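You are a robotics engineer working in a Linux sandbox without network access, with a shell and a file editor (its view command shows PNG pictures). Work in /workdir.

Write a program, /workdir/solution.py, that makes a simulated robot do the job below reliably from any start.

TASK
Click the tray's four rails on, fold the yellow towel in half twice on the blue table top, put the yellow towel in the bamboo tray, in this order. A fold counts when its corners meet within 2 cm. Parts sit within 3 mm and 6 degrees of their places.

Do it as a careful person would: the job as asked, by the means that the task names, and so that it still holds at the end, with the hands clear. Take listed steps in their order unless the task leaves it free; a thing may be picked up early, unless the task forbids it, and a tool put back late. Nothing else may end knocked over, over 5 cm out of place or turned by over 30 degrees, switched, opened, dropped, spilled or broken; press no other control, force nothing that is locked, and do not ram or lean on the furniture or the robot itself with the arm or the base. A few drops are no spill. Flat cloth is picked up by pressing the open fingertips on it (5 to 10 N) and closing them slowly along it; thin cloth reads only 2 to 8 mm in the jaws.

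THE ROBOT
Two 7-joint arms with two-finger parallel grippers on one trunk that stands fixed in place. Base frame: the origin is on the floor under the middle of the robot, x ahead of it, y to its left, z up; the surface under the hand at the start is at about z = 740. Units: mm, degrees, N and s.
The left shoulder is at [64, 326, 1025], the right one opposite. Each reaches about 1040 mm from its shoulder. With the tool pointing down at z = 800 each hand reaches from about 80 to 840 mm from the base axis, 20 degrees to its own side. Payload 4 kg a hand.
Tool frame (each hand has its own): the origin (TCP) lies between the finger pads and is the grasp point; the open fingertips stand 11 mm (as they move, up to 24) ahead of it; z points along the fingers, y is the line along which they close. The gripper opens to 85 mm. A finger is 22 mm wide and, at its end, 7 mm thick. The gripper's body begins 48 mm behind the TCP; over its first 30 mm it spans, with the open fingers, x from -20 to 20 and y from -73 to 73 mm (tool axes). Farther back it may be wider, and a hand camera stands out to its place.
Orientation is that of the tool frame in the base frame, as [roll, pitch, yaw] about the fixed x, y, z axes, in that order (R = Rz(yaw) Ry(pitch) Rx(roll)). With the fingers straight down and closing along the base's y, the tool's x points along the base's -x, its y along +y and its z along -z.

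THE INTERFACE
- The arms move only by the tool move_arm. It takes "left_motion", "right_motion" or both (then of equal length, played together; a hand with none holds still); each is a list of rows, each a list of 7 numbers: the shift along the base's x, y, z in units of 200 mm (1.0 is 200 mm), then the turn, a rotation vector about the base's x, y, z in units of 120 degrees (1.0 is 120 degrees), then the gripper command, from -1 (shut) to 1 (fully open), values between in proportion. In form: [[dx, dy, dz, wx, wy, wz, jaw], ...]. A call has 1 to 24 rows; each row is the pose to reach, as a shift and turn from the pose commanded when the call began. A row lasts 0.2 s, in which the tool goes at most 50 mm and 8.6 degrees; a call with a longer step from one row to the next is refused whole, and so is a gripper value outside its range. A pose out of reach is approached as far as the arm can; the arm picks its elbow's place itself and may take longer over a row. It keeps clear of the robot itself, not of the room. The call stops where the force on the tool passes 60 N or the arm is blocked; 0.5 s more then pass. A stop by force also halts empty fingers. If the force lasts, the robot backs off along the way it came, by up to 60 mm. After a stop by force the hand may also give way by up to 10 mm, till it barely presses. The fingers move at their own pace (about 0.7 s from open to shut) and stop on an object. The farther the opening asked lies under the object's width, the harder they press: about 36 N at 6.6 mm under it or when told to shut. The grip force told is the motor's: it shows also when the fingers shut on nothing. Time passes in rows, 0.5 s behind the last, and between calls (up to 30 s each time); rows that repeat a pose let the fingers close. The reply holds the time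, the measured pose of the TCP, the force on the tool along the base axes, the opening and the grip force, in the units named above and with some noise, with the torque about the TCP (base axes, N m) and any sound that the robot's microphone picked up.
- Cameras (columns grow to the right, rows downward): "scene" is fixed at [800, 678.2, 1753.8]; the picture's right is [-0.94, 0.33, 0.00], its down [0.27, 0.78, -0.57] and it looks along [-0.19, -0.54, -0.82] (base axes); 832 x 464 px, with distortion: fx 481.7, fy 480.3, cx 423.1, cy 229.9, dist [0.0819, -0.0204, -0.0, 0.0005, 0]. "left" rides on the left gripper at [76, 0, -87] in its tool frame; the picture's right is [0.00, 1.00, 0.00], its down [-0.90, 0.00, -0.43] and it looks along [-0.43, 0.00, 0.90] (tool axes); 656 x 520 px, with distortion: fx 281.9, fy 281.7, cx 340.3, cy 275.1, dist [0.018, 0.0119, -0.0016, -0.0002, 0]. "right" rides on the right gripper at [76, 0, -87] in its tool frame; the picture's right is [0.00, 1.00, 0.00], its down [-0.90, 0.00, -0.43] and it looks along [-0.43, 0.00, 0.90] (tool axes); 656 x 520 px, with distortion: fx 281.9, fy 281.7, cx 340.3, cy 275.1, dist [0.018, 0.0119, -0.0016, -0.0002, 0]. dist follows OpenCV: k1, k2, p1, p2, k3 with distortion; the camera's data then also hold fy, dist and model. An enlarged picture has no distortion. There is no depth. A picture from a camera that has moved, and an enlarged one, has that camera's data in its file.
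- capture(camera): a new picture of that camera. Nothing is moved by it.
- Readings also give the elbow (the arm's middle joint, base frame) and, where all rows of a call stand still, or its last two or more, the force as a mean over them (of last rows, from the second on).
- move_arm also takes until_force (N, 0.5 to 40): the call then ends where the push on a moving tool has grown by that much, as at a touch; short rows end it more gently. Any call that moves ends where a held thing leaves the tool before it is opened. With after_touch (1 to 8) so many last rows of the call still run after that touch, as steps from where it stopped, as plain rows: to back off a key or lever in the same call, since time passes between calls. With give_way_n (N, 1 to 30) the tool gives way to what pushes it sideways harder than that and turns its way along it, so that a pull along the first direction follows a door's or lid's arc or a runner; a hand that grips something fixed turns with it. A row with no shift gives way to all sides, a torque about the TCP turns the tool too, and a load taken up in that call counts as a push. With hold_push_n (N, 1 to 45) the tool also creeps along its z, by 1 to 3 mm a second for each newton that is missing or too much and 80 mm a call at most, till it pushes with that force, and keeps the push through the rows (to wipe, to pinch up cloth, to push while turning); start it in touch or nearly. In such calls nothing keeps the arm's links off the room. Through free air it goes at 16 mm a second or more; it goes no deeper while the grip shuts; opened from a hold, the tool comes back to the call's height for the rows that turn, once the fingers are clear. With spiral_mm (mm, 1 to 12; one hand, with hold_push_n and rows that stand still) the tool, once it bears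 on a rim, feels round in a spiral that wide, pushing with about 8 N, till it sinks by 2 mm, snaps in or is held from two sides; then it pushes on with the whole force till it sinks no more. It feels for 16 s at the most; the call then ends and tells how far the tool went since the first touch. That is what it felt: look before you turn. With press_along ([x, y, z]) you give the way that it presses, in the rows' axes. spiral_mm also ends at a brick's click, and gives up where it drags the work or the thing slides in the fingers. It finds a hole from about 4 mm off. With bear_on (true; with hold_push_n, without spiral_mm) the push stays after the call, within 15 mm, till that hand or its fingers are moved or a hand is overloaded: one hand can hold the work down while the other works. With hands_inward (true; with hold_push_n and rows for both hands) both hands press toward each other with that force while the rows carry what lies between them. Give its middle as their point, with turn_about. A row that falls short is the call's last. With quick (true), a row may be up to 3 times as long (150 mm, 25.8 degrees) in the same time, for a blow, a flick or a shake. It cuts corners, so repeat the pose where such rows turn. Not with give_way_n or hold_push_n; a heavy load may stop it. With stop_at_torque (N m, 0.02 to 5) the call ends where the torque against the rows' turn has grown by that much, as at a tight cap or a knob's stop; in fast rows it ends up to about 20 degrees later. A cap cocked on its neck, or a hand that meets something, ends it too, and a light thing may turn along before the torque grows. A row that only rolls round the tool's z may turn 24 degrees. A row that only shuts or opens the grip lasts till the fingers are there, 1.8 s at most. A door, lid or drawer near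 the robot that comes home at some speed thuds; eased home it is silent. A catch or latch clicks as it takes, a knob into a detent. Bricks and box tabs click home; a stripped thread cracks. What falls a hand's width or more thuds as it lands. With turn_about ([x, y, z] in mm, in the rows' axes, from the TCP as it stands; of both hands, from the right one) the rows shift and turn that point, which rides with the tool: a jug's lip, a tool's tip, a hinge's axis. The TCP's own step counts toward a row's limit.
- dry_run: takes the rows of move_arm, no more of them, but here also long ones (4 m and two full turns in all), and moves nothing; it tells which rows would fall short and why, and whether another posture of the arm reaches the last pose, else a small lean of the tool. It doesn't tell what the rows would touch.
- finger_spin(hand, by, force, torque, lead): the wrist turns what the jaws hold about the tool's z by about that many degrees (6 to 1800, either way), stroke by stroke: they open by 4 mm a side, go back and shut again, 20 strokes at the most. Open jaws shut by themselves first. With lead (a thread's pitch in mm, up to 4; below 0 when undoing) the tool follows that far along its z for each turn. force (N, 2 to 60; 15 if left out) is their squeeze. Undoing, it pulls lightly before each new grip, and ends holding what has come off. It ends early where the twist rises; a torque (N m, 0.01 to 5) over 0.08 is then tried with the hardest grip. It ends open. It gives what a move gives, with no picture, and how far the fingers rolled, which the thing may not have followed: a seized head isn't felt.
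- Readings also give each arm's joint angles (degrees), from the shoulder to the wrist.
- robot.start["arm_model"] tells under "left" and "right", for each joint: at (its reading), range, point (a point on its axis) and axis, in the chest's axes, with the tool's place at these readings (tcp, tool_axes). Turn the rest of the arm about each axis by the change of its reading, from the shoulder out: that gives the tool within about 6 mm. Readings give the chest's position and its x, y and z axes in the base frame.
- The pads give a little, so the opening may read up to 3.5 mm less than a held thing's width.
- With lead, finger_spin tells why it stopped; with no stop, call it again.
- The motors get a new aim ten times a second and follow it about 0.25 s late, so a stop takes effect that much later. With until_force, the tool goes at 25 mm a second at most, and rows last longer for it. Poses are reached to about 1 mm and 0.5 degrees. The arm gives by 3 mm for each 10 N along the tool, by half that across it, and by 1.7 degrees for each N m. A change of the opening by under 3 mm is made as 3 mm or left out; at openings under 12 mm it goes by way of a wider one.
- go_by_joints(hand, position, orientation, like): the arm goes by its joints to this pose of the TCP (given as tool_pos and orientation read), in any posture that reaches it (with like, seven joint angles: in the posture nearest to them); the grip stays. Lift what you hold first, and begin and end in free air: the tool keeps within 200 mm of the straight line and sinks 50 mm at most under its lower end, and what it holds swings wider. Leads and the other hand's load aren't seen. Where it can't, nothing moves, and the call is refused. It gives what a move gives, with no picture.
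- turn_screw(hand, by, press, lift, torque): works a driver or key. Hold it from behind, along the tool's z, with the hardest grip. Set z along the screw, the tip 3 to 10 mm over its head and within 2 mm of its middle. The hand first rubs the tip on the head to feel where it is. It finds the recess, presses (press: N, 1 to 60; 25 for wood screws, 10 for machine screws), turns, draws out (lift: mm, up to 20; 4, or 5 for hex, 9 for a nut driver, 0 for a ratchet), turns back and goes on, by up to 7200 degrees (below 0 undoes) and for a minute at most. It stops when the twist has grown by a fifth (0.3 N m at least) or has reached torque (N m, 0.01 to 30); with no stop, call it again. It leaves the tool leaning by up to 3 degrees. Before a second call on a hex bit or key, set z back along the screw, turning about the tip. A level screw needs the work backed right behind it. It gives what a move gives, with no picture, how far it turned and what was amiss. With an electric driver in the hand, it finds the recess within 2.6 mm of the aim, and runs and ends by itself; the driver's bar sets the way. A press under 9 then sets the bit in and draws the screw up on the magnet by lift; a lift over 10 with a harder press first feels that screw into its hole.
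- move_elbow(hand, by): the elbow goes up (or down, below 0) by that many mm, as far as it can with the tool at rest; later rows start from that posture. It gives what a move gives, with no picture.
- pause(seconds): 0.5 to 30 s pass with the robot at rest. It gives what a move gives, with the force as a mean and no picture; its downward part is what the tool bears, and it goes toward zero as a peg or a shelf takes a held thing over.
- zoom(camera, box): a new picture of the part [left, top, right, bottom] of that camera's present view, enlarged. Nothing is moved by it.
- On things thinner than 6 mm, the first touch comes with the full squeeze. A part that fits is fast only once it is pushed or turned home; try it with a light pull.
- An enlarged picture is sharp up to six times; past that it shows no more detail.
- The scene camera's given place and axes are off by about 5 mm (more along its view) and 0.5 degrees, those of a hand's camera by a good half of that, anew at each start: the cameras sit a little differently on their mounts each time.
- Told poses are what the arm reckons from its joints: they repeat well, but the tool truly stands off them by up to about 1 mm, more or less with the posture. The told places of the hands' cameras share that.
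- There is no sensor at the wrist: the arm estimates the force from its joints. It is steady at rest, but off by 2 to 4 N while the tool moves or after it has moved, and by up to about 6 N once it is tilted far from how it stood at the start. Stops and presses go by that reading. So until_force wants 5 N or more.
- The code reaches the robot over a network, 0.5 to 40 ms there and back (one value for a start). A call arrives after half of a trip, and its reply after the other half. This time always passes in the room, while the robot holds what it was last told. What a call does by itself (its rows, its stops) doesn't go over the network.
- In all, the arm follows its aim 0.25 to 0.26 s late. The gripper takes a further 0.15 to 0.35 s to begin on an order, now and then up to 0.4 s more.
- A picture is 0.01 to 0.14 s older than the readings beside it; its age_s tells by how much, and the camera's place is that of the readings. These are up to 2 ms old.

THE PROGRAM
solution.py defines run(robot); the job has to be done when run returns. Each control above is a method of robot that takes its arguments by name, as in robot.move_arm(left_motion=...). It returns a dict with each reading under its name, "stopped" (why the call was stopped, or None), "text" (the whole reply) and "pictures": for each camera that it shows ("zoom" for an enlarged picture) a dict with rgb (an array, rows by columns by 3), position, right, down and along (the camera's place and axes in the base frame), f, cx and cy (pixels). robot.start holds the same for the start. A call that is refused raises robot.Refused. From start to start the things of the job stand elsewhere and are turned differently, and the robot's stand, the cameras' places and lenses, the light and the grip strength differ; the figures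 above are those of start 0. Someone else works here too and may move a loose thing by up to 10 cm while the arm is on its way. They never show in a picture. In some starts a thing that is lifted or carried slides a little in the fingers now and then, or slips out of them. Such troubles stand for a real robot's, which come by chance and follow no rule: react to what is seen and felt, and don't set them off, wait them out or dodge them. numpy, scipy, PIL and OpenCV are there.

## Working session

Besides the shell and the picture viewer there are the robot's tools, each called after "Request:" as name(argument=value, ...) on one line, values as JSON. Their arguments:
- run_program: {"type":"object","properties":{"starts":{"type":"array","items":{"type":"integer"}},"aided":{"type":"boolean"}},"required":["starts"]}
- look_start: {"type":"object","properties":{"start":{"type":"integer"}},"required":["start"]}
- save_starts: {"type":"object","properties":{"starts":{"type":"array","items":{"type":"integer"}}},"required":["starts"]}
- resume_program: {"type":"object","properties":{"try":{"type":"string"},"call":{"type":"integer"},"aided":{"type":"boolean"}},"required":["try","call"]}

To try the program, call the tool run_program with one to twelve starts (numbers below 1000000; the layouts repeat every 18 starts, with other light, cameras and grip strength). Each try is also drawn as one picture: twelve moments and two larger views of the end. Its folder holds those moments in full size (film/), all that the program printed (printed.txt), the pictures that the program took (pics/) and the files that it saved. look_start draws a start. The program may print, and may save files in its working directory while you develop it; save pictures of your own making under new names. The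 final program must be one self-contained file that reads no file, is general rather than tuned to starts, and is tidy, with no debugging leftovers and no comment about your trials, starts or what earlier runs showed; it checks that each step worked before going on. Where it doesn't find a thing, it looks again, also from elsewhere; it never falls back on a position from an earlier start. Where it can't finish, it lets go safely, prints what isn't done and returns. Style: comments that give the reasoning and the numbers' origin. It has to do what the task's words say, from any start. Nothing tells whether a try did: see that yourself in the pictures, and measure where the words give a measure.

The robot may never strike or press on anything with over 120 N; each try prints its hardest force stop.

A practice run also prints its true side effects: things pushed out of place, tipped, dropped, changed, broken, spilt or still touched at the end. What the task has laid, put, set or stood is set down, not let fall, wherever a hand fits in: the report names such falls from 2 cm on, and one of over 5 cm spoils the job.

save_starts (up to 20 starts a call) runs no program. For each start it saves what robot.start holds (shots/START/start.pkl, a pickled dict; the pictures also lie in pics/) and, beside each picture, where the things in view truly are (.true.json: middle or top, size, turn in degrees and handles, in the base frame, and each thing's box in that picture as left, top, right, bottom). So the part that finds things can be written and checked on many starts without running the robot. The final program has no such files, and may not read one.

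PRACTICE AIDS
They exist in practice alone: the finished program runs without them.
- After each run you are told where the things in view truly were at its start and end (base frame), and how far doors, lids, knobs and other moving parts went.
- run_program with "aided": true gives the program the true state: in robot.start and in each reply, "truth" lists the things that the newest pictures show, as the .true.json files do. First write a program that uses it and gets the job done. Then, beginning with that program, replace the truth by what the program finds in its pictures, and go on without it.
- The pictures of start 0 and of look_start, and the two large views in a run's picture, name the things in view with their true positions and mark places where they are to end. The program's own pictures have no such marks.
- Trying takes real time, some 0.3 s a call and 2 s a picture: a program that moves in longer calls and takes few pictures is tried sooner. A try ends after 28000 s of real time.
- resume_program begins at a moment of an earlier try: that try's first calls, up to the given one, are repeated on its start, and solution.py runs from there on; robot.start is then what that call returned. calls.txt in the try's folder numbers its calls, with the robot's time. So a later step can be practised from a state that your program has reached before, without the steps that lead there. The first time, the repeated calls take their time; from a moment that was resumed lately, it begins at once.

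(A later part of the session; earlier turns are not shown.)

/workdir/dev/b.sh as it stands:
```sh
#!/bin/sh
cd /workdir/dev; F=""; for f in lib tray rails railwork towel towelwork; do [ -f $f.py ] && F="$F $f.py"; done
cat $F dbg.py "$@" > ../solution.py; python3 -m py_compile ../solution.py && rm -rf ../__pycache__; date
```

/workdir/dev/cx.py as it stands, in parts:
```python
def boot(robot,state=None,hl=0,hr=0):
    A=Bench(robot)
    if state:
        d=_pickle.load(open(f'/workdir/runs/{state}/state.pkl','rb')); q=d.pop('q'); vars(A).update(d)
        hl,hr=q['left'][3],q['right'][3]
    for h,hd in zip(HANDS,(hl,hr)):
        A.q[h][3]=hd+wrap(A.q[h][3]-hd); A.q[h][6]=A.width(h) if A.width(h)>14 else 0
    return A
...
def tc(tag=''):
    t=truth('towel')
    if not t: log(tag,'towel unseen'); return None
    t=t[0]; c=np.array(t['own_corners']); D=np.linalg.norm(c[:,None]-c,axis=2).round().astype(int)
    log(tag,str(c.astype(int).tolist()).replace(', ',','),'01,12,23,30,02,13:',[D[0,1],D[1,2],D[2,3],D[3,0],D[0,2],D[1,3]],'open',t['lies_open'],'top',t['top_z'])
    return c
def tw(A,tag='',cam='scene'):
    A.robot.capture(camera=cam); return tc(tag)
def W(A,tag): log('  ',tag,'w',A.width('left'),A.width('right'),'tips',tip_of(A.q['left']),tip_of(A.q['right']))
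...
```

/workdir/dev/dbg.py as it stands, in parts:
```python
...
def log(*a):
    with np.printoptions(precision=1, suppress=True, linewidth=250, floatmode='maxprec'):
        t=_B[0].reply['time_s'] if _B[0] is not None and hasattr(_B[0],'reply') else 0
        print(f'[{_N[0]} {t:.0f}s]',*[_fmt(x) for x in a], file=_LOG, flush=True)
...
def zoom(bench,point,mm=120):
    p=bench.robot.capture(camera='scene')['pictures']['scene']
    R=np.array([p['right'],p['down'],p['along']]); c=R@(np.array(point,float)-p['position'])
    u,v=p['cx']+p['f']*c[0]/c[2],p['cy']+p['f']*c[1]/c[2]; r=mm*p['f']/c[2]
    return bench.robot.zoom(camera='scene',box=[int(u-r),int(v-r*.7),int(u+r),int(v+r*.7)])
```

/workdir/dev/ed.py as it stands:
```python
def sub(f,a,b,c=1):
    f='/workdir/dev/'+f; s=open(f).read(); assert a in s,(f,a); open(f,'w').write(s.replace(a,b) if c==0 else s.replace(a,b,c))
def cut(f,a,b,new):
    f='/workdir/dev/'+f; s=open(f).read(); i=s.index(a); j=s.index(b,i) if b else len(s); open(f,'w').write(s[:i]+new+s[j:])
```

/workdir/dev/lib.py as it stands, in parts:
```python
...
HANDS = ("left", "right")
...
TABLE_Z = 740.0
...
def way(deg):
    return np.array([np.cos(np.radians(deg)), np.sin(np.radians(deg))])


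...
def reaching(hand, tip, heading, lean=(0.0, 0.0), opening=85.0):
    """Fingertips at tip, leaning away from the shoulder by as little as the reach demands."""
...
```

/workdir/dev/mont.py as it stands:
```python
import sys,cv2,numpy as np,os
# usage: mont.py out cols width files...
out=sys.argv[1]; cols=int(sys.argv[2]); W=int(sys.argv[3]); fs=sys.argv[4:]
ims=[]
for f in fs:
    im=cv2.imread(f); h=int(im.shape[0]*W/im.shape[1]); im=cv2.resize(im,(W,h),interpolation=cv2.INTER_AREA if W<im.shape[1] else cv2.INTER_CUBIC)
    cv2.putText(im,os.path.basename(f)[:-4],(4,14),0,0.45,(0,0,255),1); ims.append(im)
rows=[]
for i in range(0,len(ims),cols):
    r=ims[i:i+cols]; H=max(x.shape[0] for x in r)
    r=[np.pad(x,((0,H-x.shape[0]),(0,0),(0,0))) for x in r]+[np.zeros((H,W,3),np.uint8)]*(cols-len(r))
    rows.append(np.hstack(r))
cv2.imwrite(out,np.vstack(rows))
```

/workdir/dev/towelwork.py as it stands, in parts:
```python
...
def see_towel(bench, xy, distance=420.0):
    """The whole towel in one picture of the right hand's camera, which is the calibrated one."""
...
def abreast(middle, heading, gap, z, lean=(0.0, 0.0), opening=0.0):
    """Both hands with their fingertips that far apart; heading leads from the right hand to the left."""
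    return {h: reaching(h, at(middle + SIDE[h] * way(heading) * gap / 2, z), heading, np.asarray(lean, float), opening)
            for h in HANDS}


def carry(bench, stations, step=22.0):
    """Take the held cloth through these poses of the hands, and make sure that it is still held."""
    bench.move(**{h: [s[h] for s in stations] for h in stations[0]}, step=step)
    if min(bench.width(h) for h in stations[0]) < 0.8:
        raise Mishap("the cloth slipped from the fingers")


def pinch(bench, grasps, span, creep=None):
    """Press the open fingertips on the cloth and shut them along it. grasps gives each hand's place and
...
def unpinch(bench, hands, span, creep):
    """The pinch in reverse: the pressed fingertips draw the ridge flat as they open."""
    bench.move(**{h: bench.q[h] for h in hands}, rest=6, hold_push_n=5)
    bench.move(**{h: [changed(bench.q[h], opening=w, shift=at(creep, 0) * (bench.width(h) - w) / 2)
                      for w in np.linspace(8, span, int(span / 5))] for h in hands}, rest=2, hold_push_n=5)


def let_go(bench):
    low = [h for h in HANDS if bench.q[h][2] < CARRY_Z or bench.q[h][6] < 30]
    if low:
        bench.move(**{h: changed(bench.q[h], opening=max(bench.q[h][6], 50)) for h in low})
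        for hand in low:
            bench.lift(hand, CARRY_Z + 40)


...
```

View /workdir/pics/m.png

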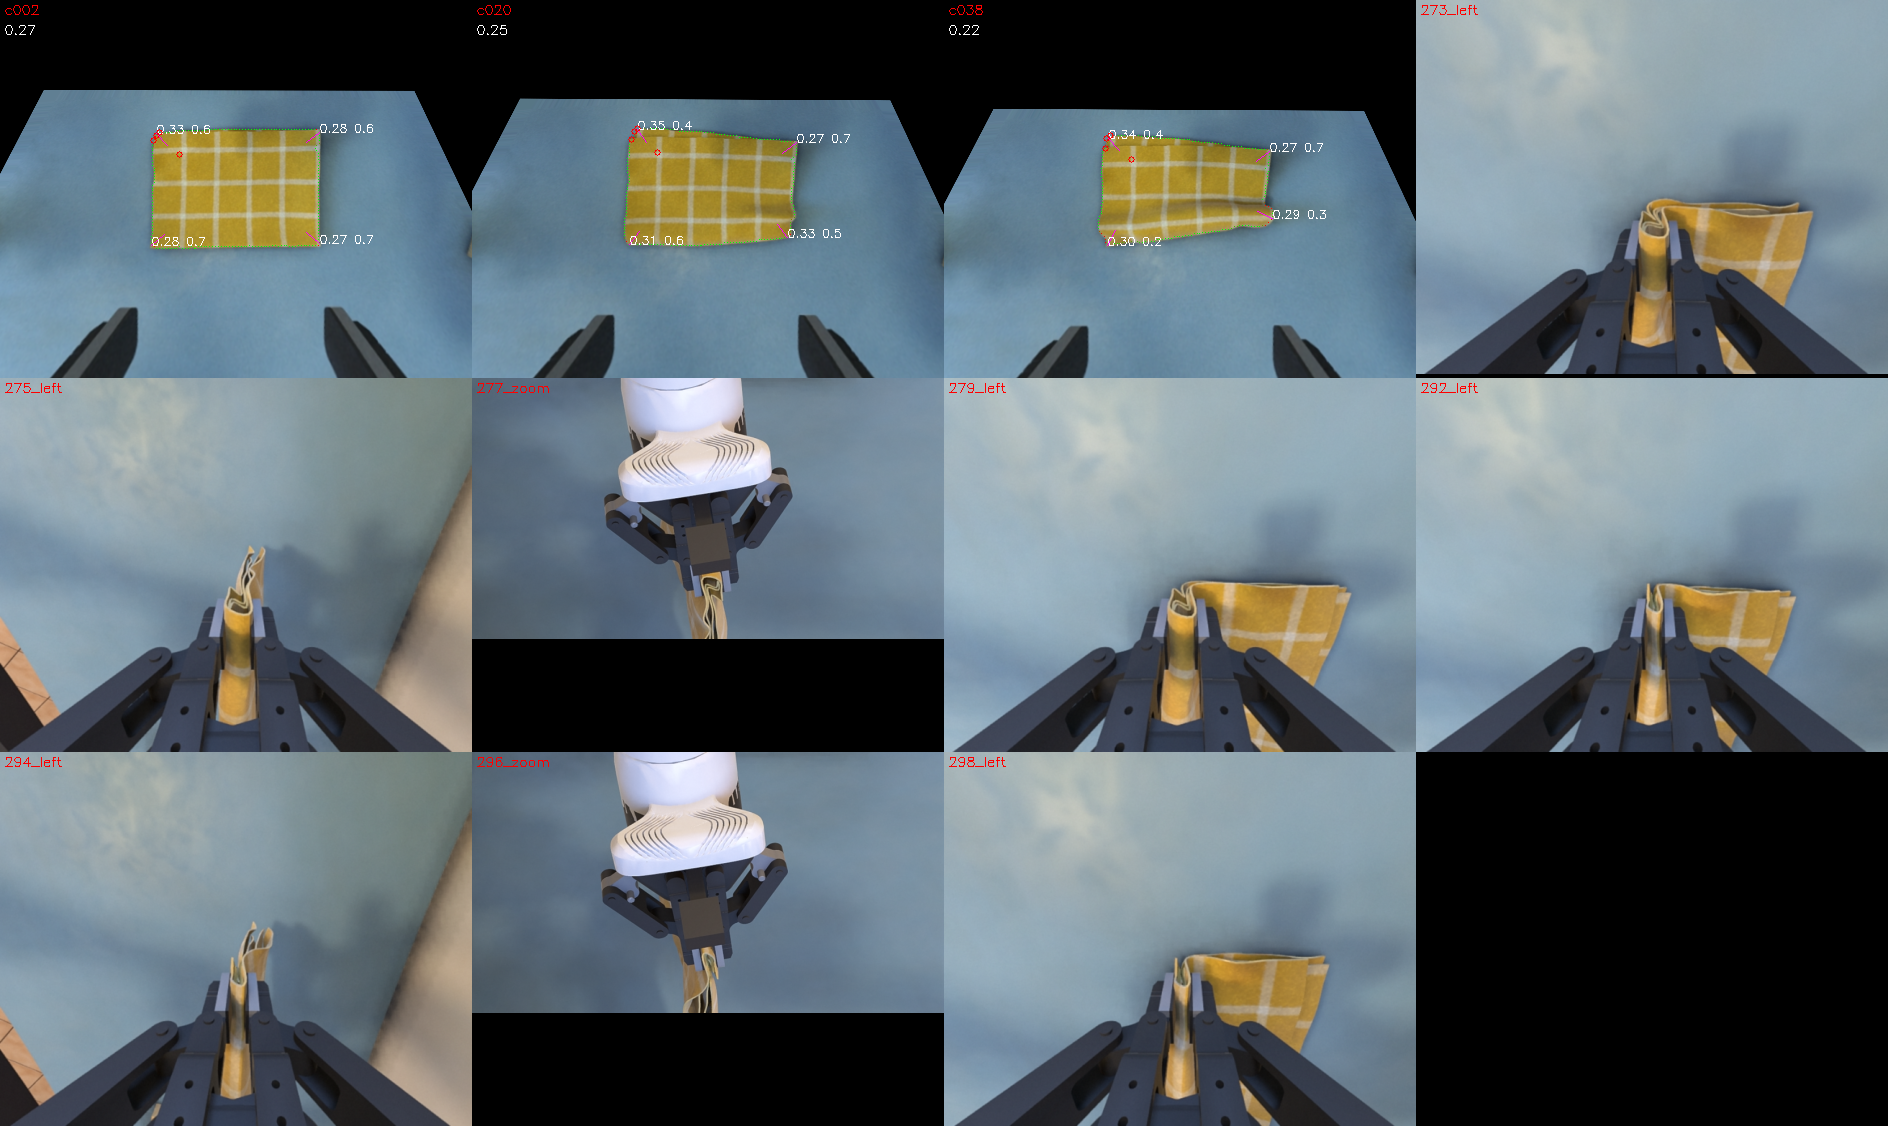

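```bash
cd /workdir/dev; cat > x2.py <<'E'
def rel(tag,c): log(tag,'rel to 2:',(c-c[2]).astype(int)[[3,0,1]].tolist())
def run(robot):
  try:
    A=boot(robot,'032_start19')
    V=open('/workdir/dev/queue').read().split('\n'); open('/workdir/dev/queue','w').write('\n'.join(V[1:])); log('VARIANT',V[0])
    span,off,opn=eval(V[0])
    m,hd,half=np.array([599.5,78.9]),0.36,np.array([82.5,116.9])
    n=way(hd); c=m+n*(-half[0]+off+span/2); e=way(hd+90)*(half[1]-26); gap=2*half[1]-52
    pinch(A,dict(left=(c+e,hd+90),right=(c-e,hd+90)),span,n); rel('pinched',tw(A,'pinched','left'))
    free=2*half[0]-span-off
    P=lambda x,z,l=0:abreast((x,80),90,gap,z,(l,0))
    x=c[0]+span/2
    carry(A,[P(x+free*.6,TABLE_Z+free+10),P(x+free,900)],15); W(A,'up'); rel('hang',tw(A,'hang','left'))
    carry(A,[P(690,TABLE_Z+free+15),P(680-free,TABLE_Z+10)],15); rel('down',tw(A,'down','left'))
    unpinch(A,HANDS,opn,(1,0))
    let_go(A)
    C=see_towel(A,[600,80],300); rel('end',tc())
  except Exception: log('FAILED',_tb.format_exc())
E
printf '36,-1,45\n52,-1,60\n85,-1,85\n' > queue
./b.sh cx.py x2.py
```

```text
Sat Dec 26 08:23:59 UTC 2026
```

Request:
resume_program(try="032_start19", call=222, aided=true)

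```text
start 19: the program ran to its end; ended at 459 s after 16 calls; force stops 0; side effects: none; picture: runs/034_start19/film.png
truly, at the start (base frame, mm): bamboo tray middle [570.0, -423.0, 758.0], turned -16.0 degrees; long tray rail middle [526.0, 433.0, 747.0], turned -75.0 degrees; long tray rail middle [464.0, 143.0, 747.0], turned 92.0 degrees; short tray rail middle [420.0, 289.0, 747.0], turned 59.0 degrees; short tray rail middle [595.0, 272.0, 747.0], turned 4.0 degrees; yellow towel middle [569.0, 9.0, 760.0], its own corners [[508.0, 109.0, 741.0], [505.0, -34.0, 741.0], [683.0, -53.0, 741.0], [629.0, 137.0, 741.0]], 22% lying open; blue table top top [620.0, -15.0, 740.0], turned 90.0 degrees; bamboo tray top [570.0, -423.0, 748.0], turned 164.0 degrees
truly, at the end (base frame, mm): bamboo tray middle [571.0, -422.0, 758.0], turned -17.0 degrees; long tray rail middle [673.0, -452.0, 779.0], turned 163.0 degrees; short tray rail middle [530.0, -559.0, 779.0], turned -17.0 degrees; short tray rail middle [612.0, -285.0, 779.0], turned -17.0 degrees; yellow towel middle [614.0, 86.0, 744.0], its own corners [[697.0, 188.0, 741.0], [675.0, 202.0, 750.0], [684.0, 194.0, 741.0], [660.0, 162.0, 742.0]], 27% lying open; blue table top top [620.0, -15.0, 740.0], turned 90.0 degrees; cutlery divider middle [425.0, 560.0, 795.0], turned -90.0 degrees; cutlery divider middle [461.0, 560.0, 795.0], turned -90.0 degrees; drain bung middle [363.0, 560.0, 751.0], turned -90.0 degrees; divider packing middle [443.0, 560.0, 752.0], turned -90.0 degrees; cutlery holder middle [558.0, 560.0, 784.0], turned -90.0 degrees
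```

Request:
resume_program(try="032_start19", call=222, aided=true)

```text
start 19: the program ran to its end; ended at 461 s after 16 calls; force stops 0; side effects: none; picture: runs/035_start19/film.png
truly, at the start (base frame, mm): bamboo tray middle [570.0, -423.0, 758.0], turned -16.0 degrees; long tray rail middle [526.0, 433.0, 747.0], turned -75.0 degrees; long tray rail middle [464.0, 143.0, 747.0], turned 92.0 degrees; short tray rail middle [420.0, 289.0, 747.0], turned 59.0 degrees; short tray rail middle [595.0, 272.0, 747.0], turned 4.0 degrees; yellow towel middle [569.0, 9.0, 760.0], its own corners [[508.0, 109.0, 741.0], [505.0, -34.0, 741.0], [683.0, -53.0, 741.0], [629.0, 137.0, 741.0]], 22% lying open; blue table top top [620.0, -15.0, 740.0], turned 90.0 degrees; bamboo tray top [570.0, -423.0, 748.0], turned 164.0 degrees
truly, at the end (base frame, mm): bamboo tray middle [571.0, -422.0, 758.0], turned -17.0 degrees; long tray rail middle [673.0, -452.0, 779.0], turned 163.0 degrees; short tray rail middle [530.0, -559.0, 779.0], turned -17.0 degrees; short tray rail middle [612.0, -285.0, 779.0], turned -17.0 degrees; yellow towel middle [605.0, 81.0, 746.0], its own corners [[675.0, 194.0, 741.0], [674.0, 194.0, 743.0], [678.0, 178.0, 741.0], [661.0, 147.0, 743.0]], 25% lying open; blue table top top [620.0, -15.0, 740.0], turned 90.0 degrees; cutlery divider middle [425.0, 560.0, 795.0], turned -90.0 degrees; cutlery divider middle [461.0, 560.0, 795.0], turned -90.0 degrees; drain bung middle [363.0, 560.0, 751.0], turned -90.0 degrees; divider packing middle [443.0, 560.0, 752.0], turned -90.0 degrees; cutlery holder middle [558.0, 560.0, 784.0], turned -90.0 degrees
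```

Request:
resume_program(try="032_start19", call=222, aided=true)

```text
start 19: the program ran to its end; ended at 463 s after 16 calls; force stops 0; side effects: none; picture: runs/036_start19/film.png
truly, at the start (base frame, mm): bamboo tray middle [570.0, -423.0, 758.0], turned -16.0 degrees; long tray rail middle [526.0, 433.0, 747.0], turned -75.0 degrees; long tray rail middle [464.0, 143.0, 747.0], turned 92.0 degrees; short tray rail middle [420.0, 289.0, 747.0], turned 59.0 degrees; short tray rail middle [595.0, 272.0, 747.0], turned 4.0 degrees; yellow towel middle [569.0, 9.0, 760.0], its own corners [[508.0, 109.0, 741.0], [505.0, -34.0, 741.0], [683.0, -53.0, 741.0], [629.0, 137.0, 741.0]], 22% lying open; blue table top top [620.0, -15.0, 740.0], turned 90.0 degrees; bamboo tray top [570.0, -423.0, 748.0], turned 164.0 degrees
truly, at the end (base frame, mm): bamboo tray middle [571.0, -422.0, 758.0], turned -17.0 degrees; long tray rail middle [673.0, -452.0, 779.0], turned 163.0 degrees; short tray rail middle [530.0, -559.0, 779.0], turned -17.0 degrees; short tray rail middle [612.0, -285.0, 779.0], turned -17.0 degrees; yellow towel middle [616.0, 84.0, 748.0], its own corners [[681.0, 191.0, 741.0], [680.0, 194.0, 746.0], [676.0, 196.0, 741.0], [649.0, 162.0, 742.0]], 21% lying open; blue table top top [620.0, -15.0, 740.0], turned 90.0 degrees; cutlery divider middle [425.0, 560.0, 795.0], turned -90.0 degrees; cutlery divider middle [461.0, 560.0, 795.0], turned -90.0 degrees; drain bung middle [363.0, 560.0, 751.0], turned -90.0 degrees; divider packing middle [443.0, 560.0, 752.0], turned -90.0 degrees; cutlery holder middle [558.0, 560.0, 784.0], turned -90.0 degrees
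```

```bash
cd /workdir; F=""; for r in 034 035 036; do grep "VARI\|rel\|w \|FAIL\|truth" runs/${r}_start19/log.txt | cut -c1-150; F="$F $(ls runs/${r}_start19/pics/[1-9]*left.png runs/${r}_start19/c0*.png)"; done; python3 dev/mont.py pics/m.png 4 440 $F
```

```text
[0 432s] VARIANT 36,-1,45
[4 441s] < pinch None w 6.80 5.20
[5 441s] pinched rel to 2: ((-18 -36 1) (12 -8 0) (3 -2 5))
[6 444s]    up w 5.70 4.70 tips [681.8 170.3 895.5] [681.3 -11.  896. ]
[7 444s] hang rel to 2: ((-9 -29 22) (17 -7 -1) (18 6 24))
[9 448s] down rel to 2: ((-23 -32 1) (13 -6 0) (-7 8 8))
[16 459s]   truth [[697,188,741],[675,202,750],[684,194,741],[660,162,742]] 01,12,23,30,02,13: (28 15 40 45 14 43) open 0.27 top 762.0
[16 459s] end rel to 2: ((-24 -32 1) (13 -6 0) (-9 8 9))
[0 432s] VARIANT 52,-1,60
[4 441s] < pinch None w 6.00 4.40
[5 441s] pinched rel to 2: ((-20 -36 2) (10 -7 0) (6 -3 5))
[6 445s]    up w 4.70 4.40 tips [681.  170.8 894.8] [681.6 -11.7 896.1]
[7 445s] hang rel to 2: ((-8 -25 28) (14 16 39) (24 17 45))
[9 448s] down rel to 2: ((-19 -29 2) (-6 18 2) (-5 18 3))
[16 461s]   truth [[675,194,741],[674,194,743],[678,178,741],[661,147,743]] 01,12,23,30,02,13: (2 17 35 49 16 49) open 0.25 top 769.0
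[16 461s] end rel to 2: ((-17 -31 2) (-3 16 0) (-4 16 2))
[0 432s] VARIANT 85,-1,85
[4 443s] < pinch None w 8.30 6.00
[5 443s] pinched rel to 2: ((-18 -36 1) (12 -8 0) (9 -4 5))
[6 446s]    up w 8.30 6.00 tips [681.4 170.6 895.7] [681.2 -11.3 894.2]
[7 446s] hang rel to 2: ((-4 -34 27) (13 -6 0) (19 -1 6))
[9 449s] down rel to 2: ((-26 -35 1) (6 -6 0) (5 -2 5))
[16 463s]   truth [[681,191,741],[680,194,746],[676,196,741],[649,162,742]] 01,12,23,30,02,13: (6 7 43 43 7 45) open 0.21 top 774.0
[16 463s] end rel to 2: ((-27 -34 1) (5 -5 0) (4 -2 5))
```

View /workdir/pics/m.png

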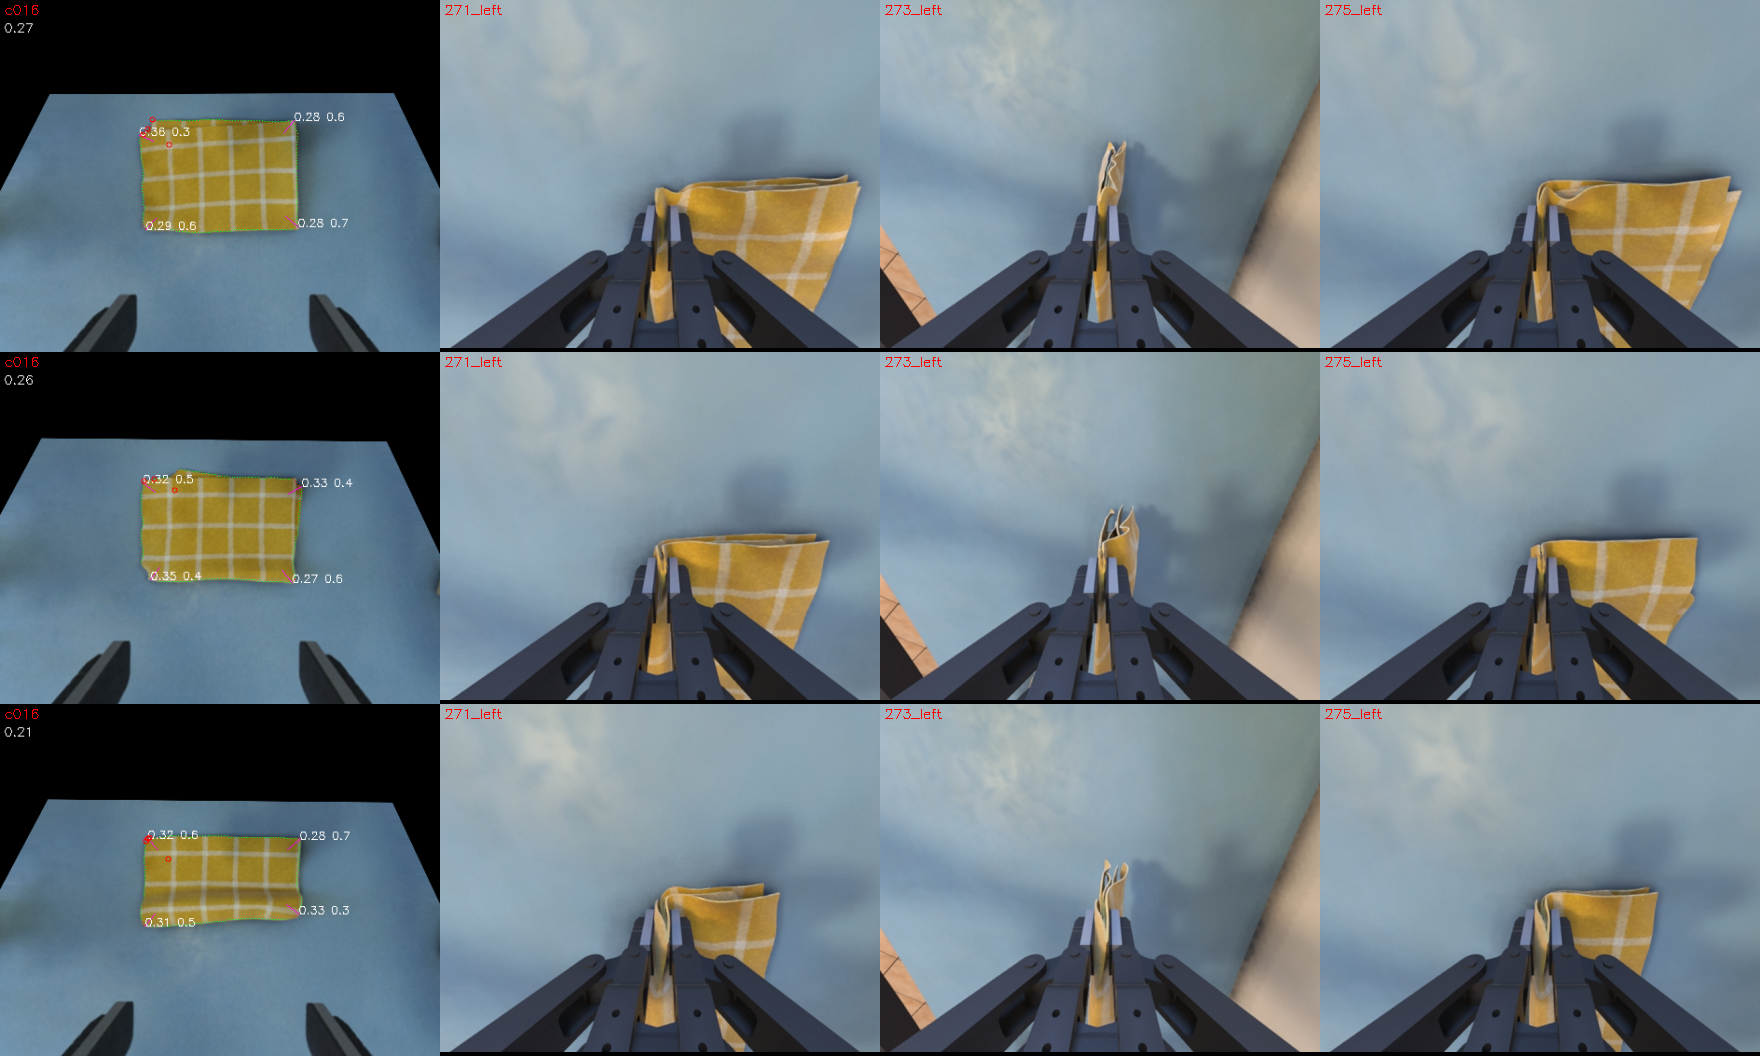

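```bash
cd /workdir/dev; printf '85,13,85\n85,26,85\n' > queue; python3 - <<'E'
exec(open('ed.py').read())
sub('x2.py',"carry(A,[P(690,TABLE_Z+free+15),P(680-free,TABLE_Z+10)],15)","carry(A,[P(690,TABLE_Z+free+15),P(680-free,TABLE_Z+off+8),P(680-free+off/2,TABLE_Z+10),P(675-free,TABLE_Z+9)],15)")
E
./b.sh cx.py x2.py
```

```text
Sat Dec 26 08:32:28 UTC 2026
```

Request:
resume_program(try="032_start19", call=222, aided=true)

```text
start 19: the program ran to its end; ended at 463 s after 16 calls; force stops 0; side effects: none; picture: runs/037_start19/film.png
truly, at the start (base frame, mm): bamboo tray middle [570.0, -423.0, 758.0], turned -16.0 degrees; long tray rail middle [526.0, 433.0, 747.0], turned -75.0 degrees; long tray rail middle [464.0, 143.0, 747.0], turned 92.0 degrees; short tray rail middle [420.0, 289.0, 747.0], turned 59.0 degrees; short tray rail middle [595.0, 272.0, 747.0], turned 4.0 degrees; yellow towel middle [569.0, 9.0, 760.0], its own corners [[508.0, 109.0, 741.0], [505.0, -34.0, 741.0], [683.0, -53.0, 741.0], [629.0, 137.0, 741.0]], 22% lying open; blue table top top [620.0, -15.0, 740.0], turned 90.0 degrees; bamboo tray top [570.0, -423.0, 748.0], turned 164.0 degrees
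truly, at the end (base frame, mm): bamboo tray middle [571.0, -422.0, 758.0], turned -17.0 degrees; long tray rail middle [673.0, -452.0, 779.0], turned 163.0 degrees; short tray rail middle [530.0, -559.0, 779.0], turned -17.0 degrees; short tray rail middle [612.0, -285.0, 779.0], turned -17.0 degrees; yellow towel middle [617.0, 85.0, 747.0], its own corners [[675.0, 195.0, 745.0], [674.0, 195.0, 748.0], [680.0, 197.0, 741.0], [656.0, 162.0, 742.0]], 24% lying open; blue table top top [620.0, -15.0, 740.0], turned 90.0 degrees; cutlery divider middle [425.0, 560.0, 795.0], turned -90.0 degrees; cutlery divider middle [461.0, 560.0, 795.0], turned -90.0 degrees; drain bung middle [363.0, 560.0, 751.0], turned -90.0 degrees; divider packing middle [443.0, 560.0, 752.0], turned -90.0 degrees; cutlery holder middle [558.0, 560.0, 784.0], turned -90.0 degrees
```

Request:
resume_program(try="032_start19", call=222, aided=true)

```text
start 19: the program ran to its end; ended at 463 s after 16 calls; force stops 0; side effects: none; picture: runs/038_start19/film.png
truly, at the start (base frame, mm): bamboo tray middle [570.0, -423.0, 758.0], turned -16.0 degrees; long tray rail middle [526.0, 433.0, 747.0], turned -75.0 degrees; long tray rail middle [464.0, 143.0, 747.0], turned 92.0 degrees; short tray rail middle [420.0, 289.0, 747.0], turned 59.0 degrees; short tray rail middle [595.0, 272.0, 747.0], turned 4.0 degrees; yellow towel middle [569.0, 9.0, 760.0], its own corners [[508.0, 109.0, 741.0], [505.0, -34.0, 741.0], [683.0, -53.0, 741.0], [629.0, 137.0, 741.0]], 22% lying open; blue table top top [620.0, -15.0, 740.0], turned 90.0 degrees; bamboo tray top [570.0, -423.0, 748.0], turned 164.0 degrees
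truly, at the end (base frame, mm): bamboo tray middle [571.0, -422.0, 758.0], turned -17.0 degrees; long tray rail middle [673.0, -452.0, 779.0], turned 163.0 degrees; short tray rail middle [530.0, -559.0, 779.0], turned -17.0 degrees; short tray rail middle [612.0, -285.0, 779.0], turned -17.0 degrees; yellow towel middle [601.0, 82.0, 746.0], its own corners [[678.0, 183.0, 741.0], [674.0, 187.0, 746.0], [675.0, 187.0, 741.0], [644.0, 155.0, 742.0]], 25% lying open; blue table top top [620.0, -15.0, 740.0], turned 90.0 degrees; cutlery divider middle [425.0, 560.0, 795.0], turned -90.0 degrees; cutlery divider middle [461.0, 560.0, 795.0], turned -90.0 degrees; drain bung middle [363.0, 560.0, 751.0], turned -90.0 degrees; divider packing middle [443.0, 560.0, 752.0], turned -90.0 degrees; cutlery holder middle [558.0, 560.0, 784.0], turned -90.0 degrees
```

```bash
cd /workdir; F=""; for r in 037 038; do grep "VARI\|rel\|w \|FAIL\|truth" runs/${r}_start19/log.txt | cut -c1-150; F="$F $(ls runs/${r}_start19/pics/[1-9]*left.png runs/${r}_start19/c0*.png)"; done; python3 dev/mont.py pics/m.png 4 440 $F
```

```text
[0 432s] VARIANT 85,13,85
[4 442s] < pinch None w 8.80 8.10
[5 442s] pinched rel to 2: ((-15 -37 1) (9 -7 11) (8 -8 14))
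[6 446s]    up w 8.80 7.30 tips [681.6 170.3 895.4] [681.6 -12.4 894.7]
[7 446s] hang rel to 2: ((-5 -31 22) (9 -5 20) (31 -4 24))
[9 449s] down rel to 2: ((-22 -36 1) (-9 -4 18) (-6 -6 20))
[16 463s]   truth [[675,195,745],[674,195,748],[680,197,741],[656,162,742]] 01,12,23,30,02,13: (3 9 42 38 7 38) open 0.24 top 780.0
[16 463s] end rel to 2: ((-24 -35 1) (-5 -2 4) (-6 -2 7))
[0 432s] VARIANT 85,26,85
[4 443s] < pinch None w 7.50 6.80
[5 443s] pinched rel to 2: ((-20 -32 1) (11 -5 2) (-1 -3 16))
[6 446s]    up w 6.80 6.00 tips [680.8 170.6 894.7] [682.3 -12.1 895.3]
[7 446s] hang rel to 2: ((-5 -38 29) (26 -15 4) (33 -13 28))
[9 449s] down rel to 2: ((-29 -34 1) (5 -7 0) (-6 -3 9))
[16 463s]   truth [[678,183,741],[674,187,746],[675,187,741],[644,155,742]] 01,12,23,30,02,13: (8 5 45 44 5 44) open 0.25 top 761.0
[16 463s] end rel to 2: ((-31 -32 1) (3 -4 0) (-1 0 5))
```

View /workdir/pics/m.png

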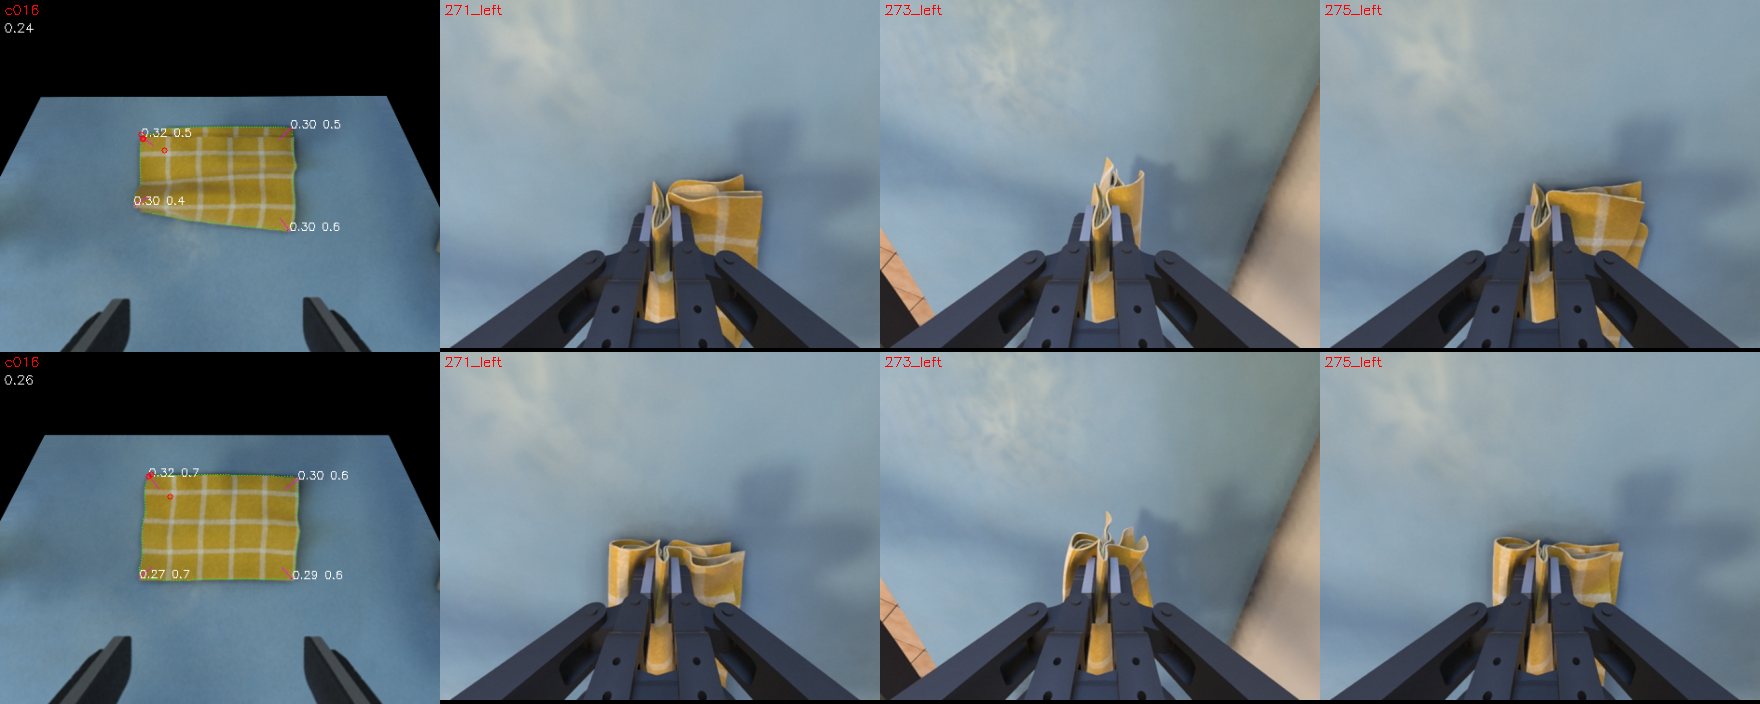

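```bash
cd /workdir/dev; printf '85,26,0\n85,26,25\n' > queue; cp x2.py x3.py; cat > x2.py <<'E'
def rel(tag,c): log(tag,'rel to 2:',(c-c[2]).astype(int)[[3,0,1]].tolist())
def run(robot):
  try:
    A=boot(robot,'032_start19')
    V=open('/workdir/dev/queue').read().split('\n'); open('/workdir/dev/queue','w').write('\n'.join(V[1:])); log('VARIANT',V[0])
    span,off,side=eval(V[0])
    m,hd,half=np.array([599.5,78.9]),0.36,np.array([82.5,116.9])
    n=way(hd+90); c=m+n*(-half[1]+off+span/2)+side*way(hd)
    pinch(A,dict(right=(c,hd)),span,n); rel('pinched',tw(A,'pinched','right'))
    free=2*half[1]-span-off
    P=lambda y,z:{'right':reaching('right',(600,y,z),0,opening=0)}
    y=c[1]+span/2
    carry(A,[P(y+free*.6,TABLE_Z+free+10),P(y+free,920)],15); W(A,'up'); rel('hang',tw(A,'hang','right')); zoom(A,[600,y+free,880],150)
    carry(A,[P(200,TABLE_Z+free+15),P(190-free,TABLE_Z+off+8),P(190-free+off/2,TABLE_Z+10),P(185-free,TABLE_Z+9)],15); rel('down',tw(A,'down','right'))
    unpinch(A,['right'],85,(0,1))
    let_go(A)
    C=see_towel(A,[600,80],300); rel('end',tc())
  except Exception: log('FAILED',_tb.format_exc())
E
./b.sh cx.py x2.py
```

```text
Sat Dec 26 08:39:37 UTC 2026
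```

Request:
resume_program(try="032_start19", call=222, aided=true)

```text
start 19: the program ran to its end; ended at 458 s after 17 calls; force stops 0; side effects: none; picture: runs/039_start19/film.png
truly, at the start (base frame, mm): bamboo tray middle [570.0, -423.0, 758.0], turned -16.0 degrees; long tray rail middle [526.0, 433.0, 747.0], turned -75.0 degrees; long tray rail middle [464.0, 143.0, 747.0], turned 92.0 degrees; short tray rail middle [420.0, 289.0, 747.0], turned 59.0 degrees; short tray rail middle [595.0, 272.0, 747.0], turned 4.0 degrees; yellow towel middle [569.0, 9.0, 760.0], its own corners [[508.0, 109.0, 741.0], [505.0, -34.0, 741.0], [683.0, -53.0, 741.0], [629.0, 137.0, 741.0]], 22% lying open; blue table top top [620.0, -15.0, 740.0], turned 90.0 degrees; bamboo tray top [570.0, -423.0, 748.0], turned 164.0 degrees
truly, at the end (base frame, mm): bamboo tray middle [571.0, -422.0, 758.0], turned -17.0 degrees; long tray rail middle [673.0, -452.0, 779.0], turned 163.0 degrees; short tray rail middle [530.0, -559.0, 779.0], turned -17.0 degrees; short tray rail middle [612.0, -285.0, 779.0], turned -17.0 degrees; yellow towel middle [599.0, 81.0, 749.0], its own corners [[670.0, 184.0, 741.0], [657.0, 189.0, 746.0], [664.0, 172.0, 741.0], [640.0, 151.0, 742.0]], 24% lying open; blue table top top [620.0, -15.0, 740.0], turned 90.0 degrees; cutlery divider middle [425.0, 560.0, 795.0], turned -90.0 degrees; cutlery divider middle [461.0, 560.0, 795.0], turned -90.0 degrees; drain bung middle [363.0, 560.0, 751.0], turned -90.0 degrees; divider packing middle [443.0, 560.0, 752.0], turned -90.0 degrees; cutlery holder middle [558.0, 560.0, 784.0], turned -90.0 degrees
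```

```bash
cd /workdir; F=""; for r in 039; do grep "VARI\|rel\|w \|FAIL\|truth" runs/${r}_start19/log.txt | cut -c1-150; F="$F $(ls runs/${r}_start19/pics/[1-9]*right.png runs/${r}_start19/pics/*zoom.png | head -4) $(ls runs/${r}_start19/pics/*zoom.png runs/${r}_start19/c0*.png)"; done; python3 dev/mont.py pics/m.png 3 440 $F
```

```text
[0 432s] VARIANT 85,26,0
[4 441s] < pinch None w 85.3 12.0
[5 441s] pinched rel to 2: ((-17 -37 1) (12 -8 0) (5 -4 5))
[6 444s]    up w 85.3 11.7 tips [400.3 399.8 996.8] [598.5 195.2 915.4]
[7 444s] hang rel to 2: ((-14 -4 35) (-4 46 25) (-13 52 27))
[11 449s] down rel to 2: ((-24 -19 1) (7 13 0) (-7 21 5))
[17 458s]   truth [[670,184,741],[657,189,746],[664,172,741],[640,151,742]] 01,12,23,30,02,13: (15 19 32 45 13 42) open 0.24 top 781.0
[17 458s] end rel to 2: ((-24 -21 1) (6 12 0) (-7 17 5))
```

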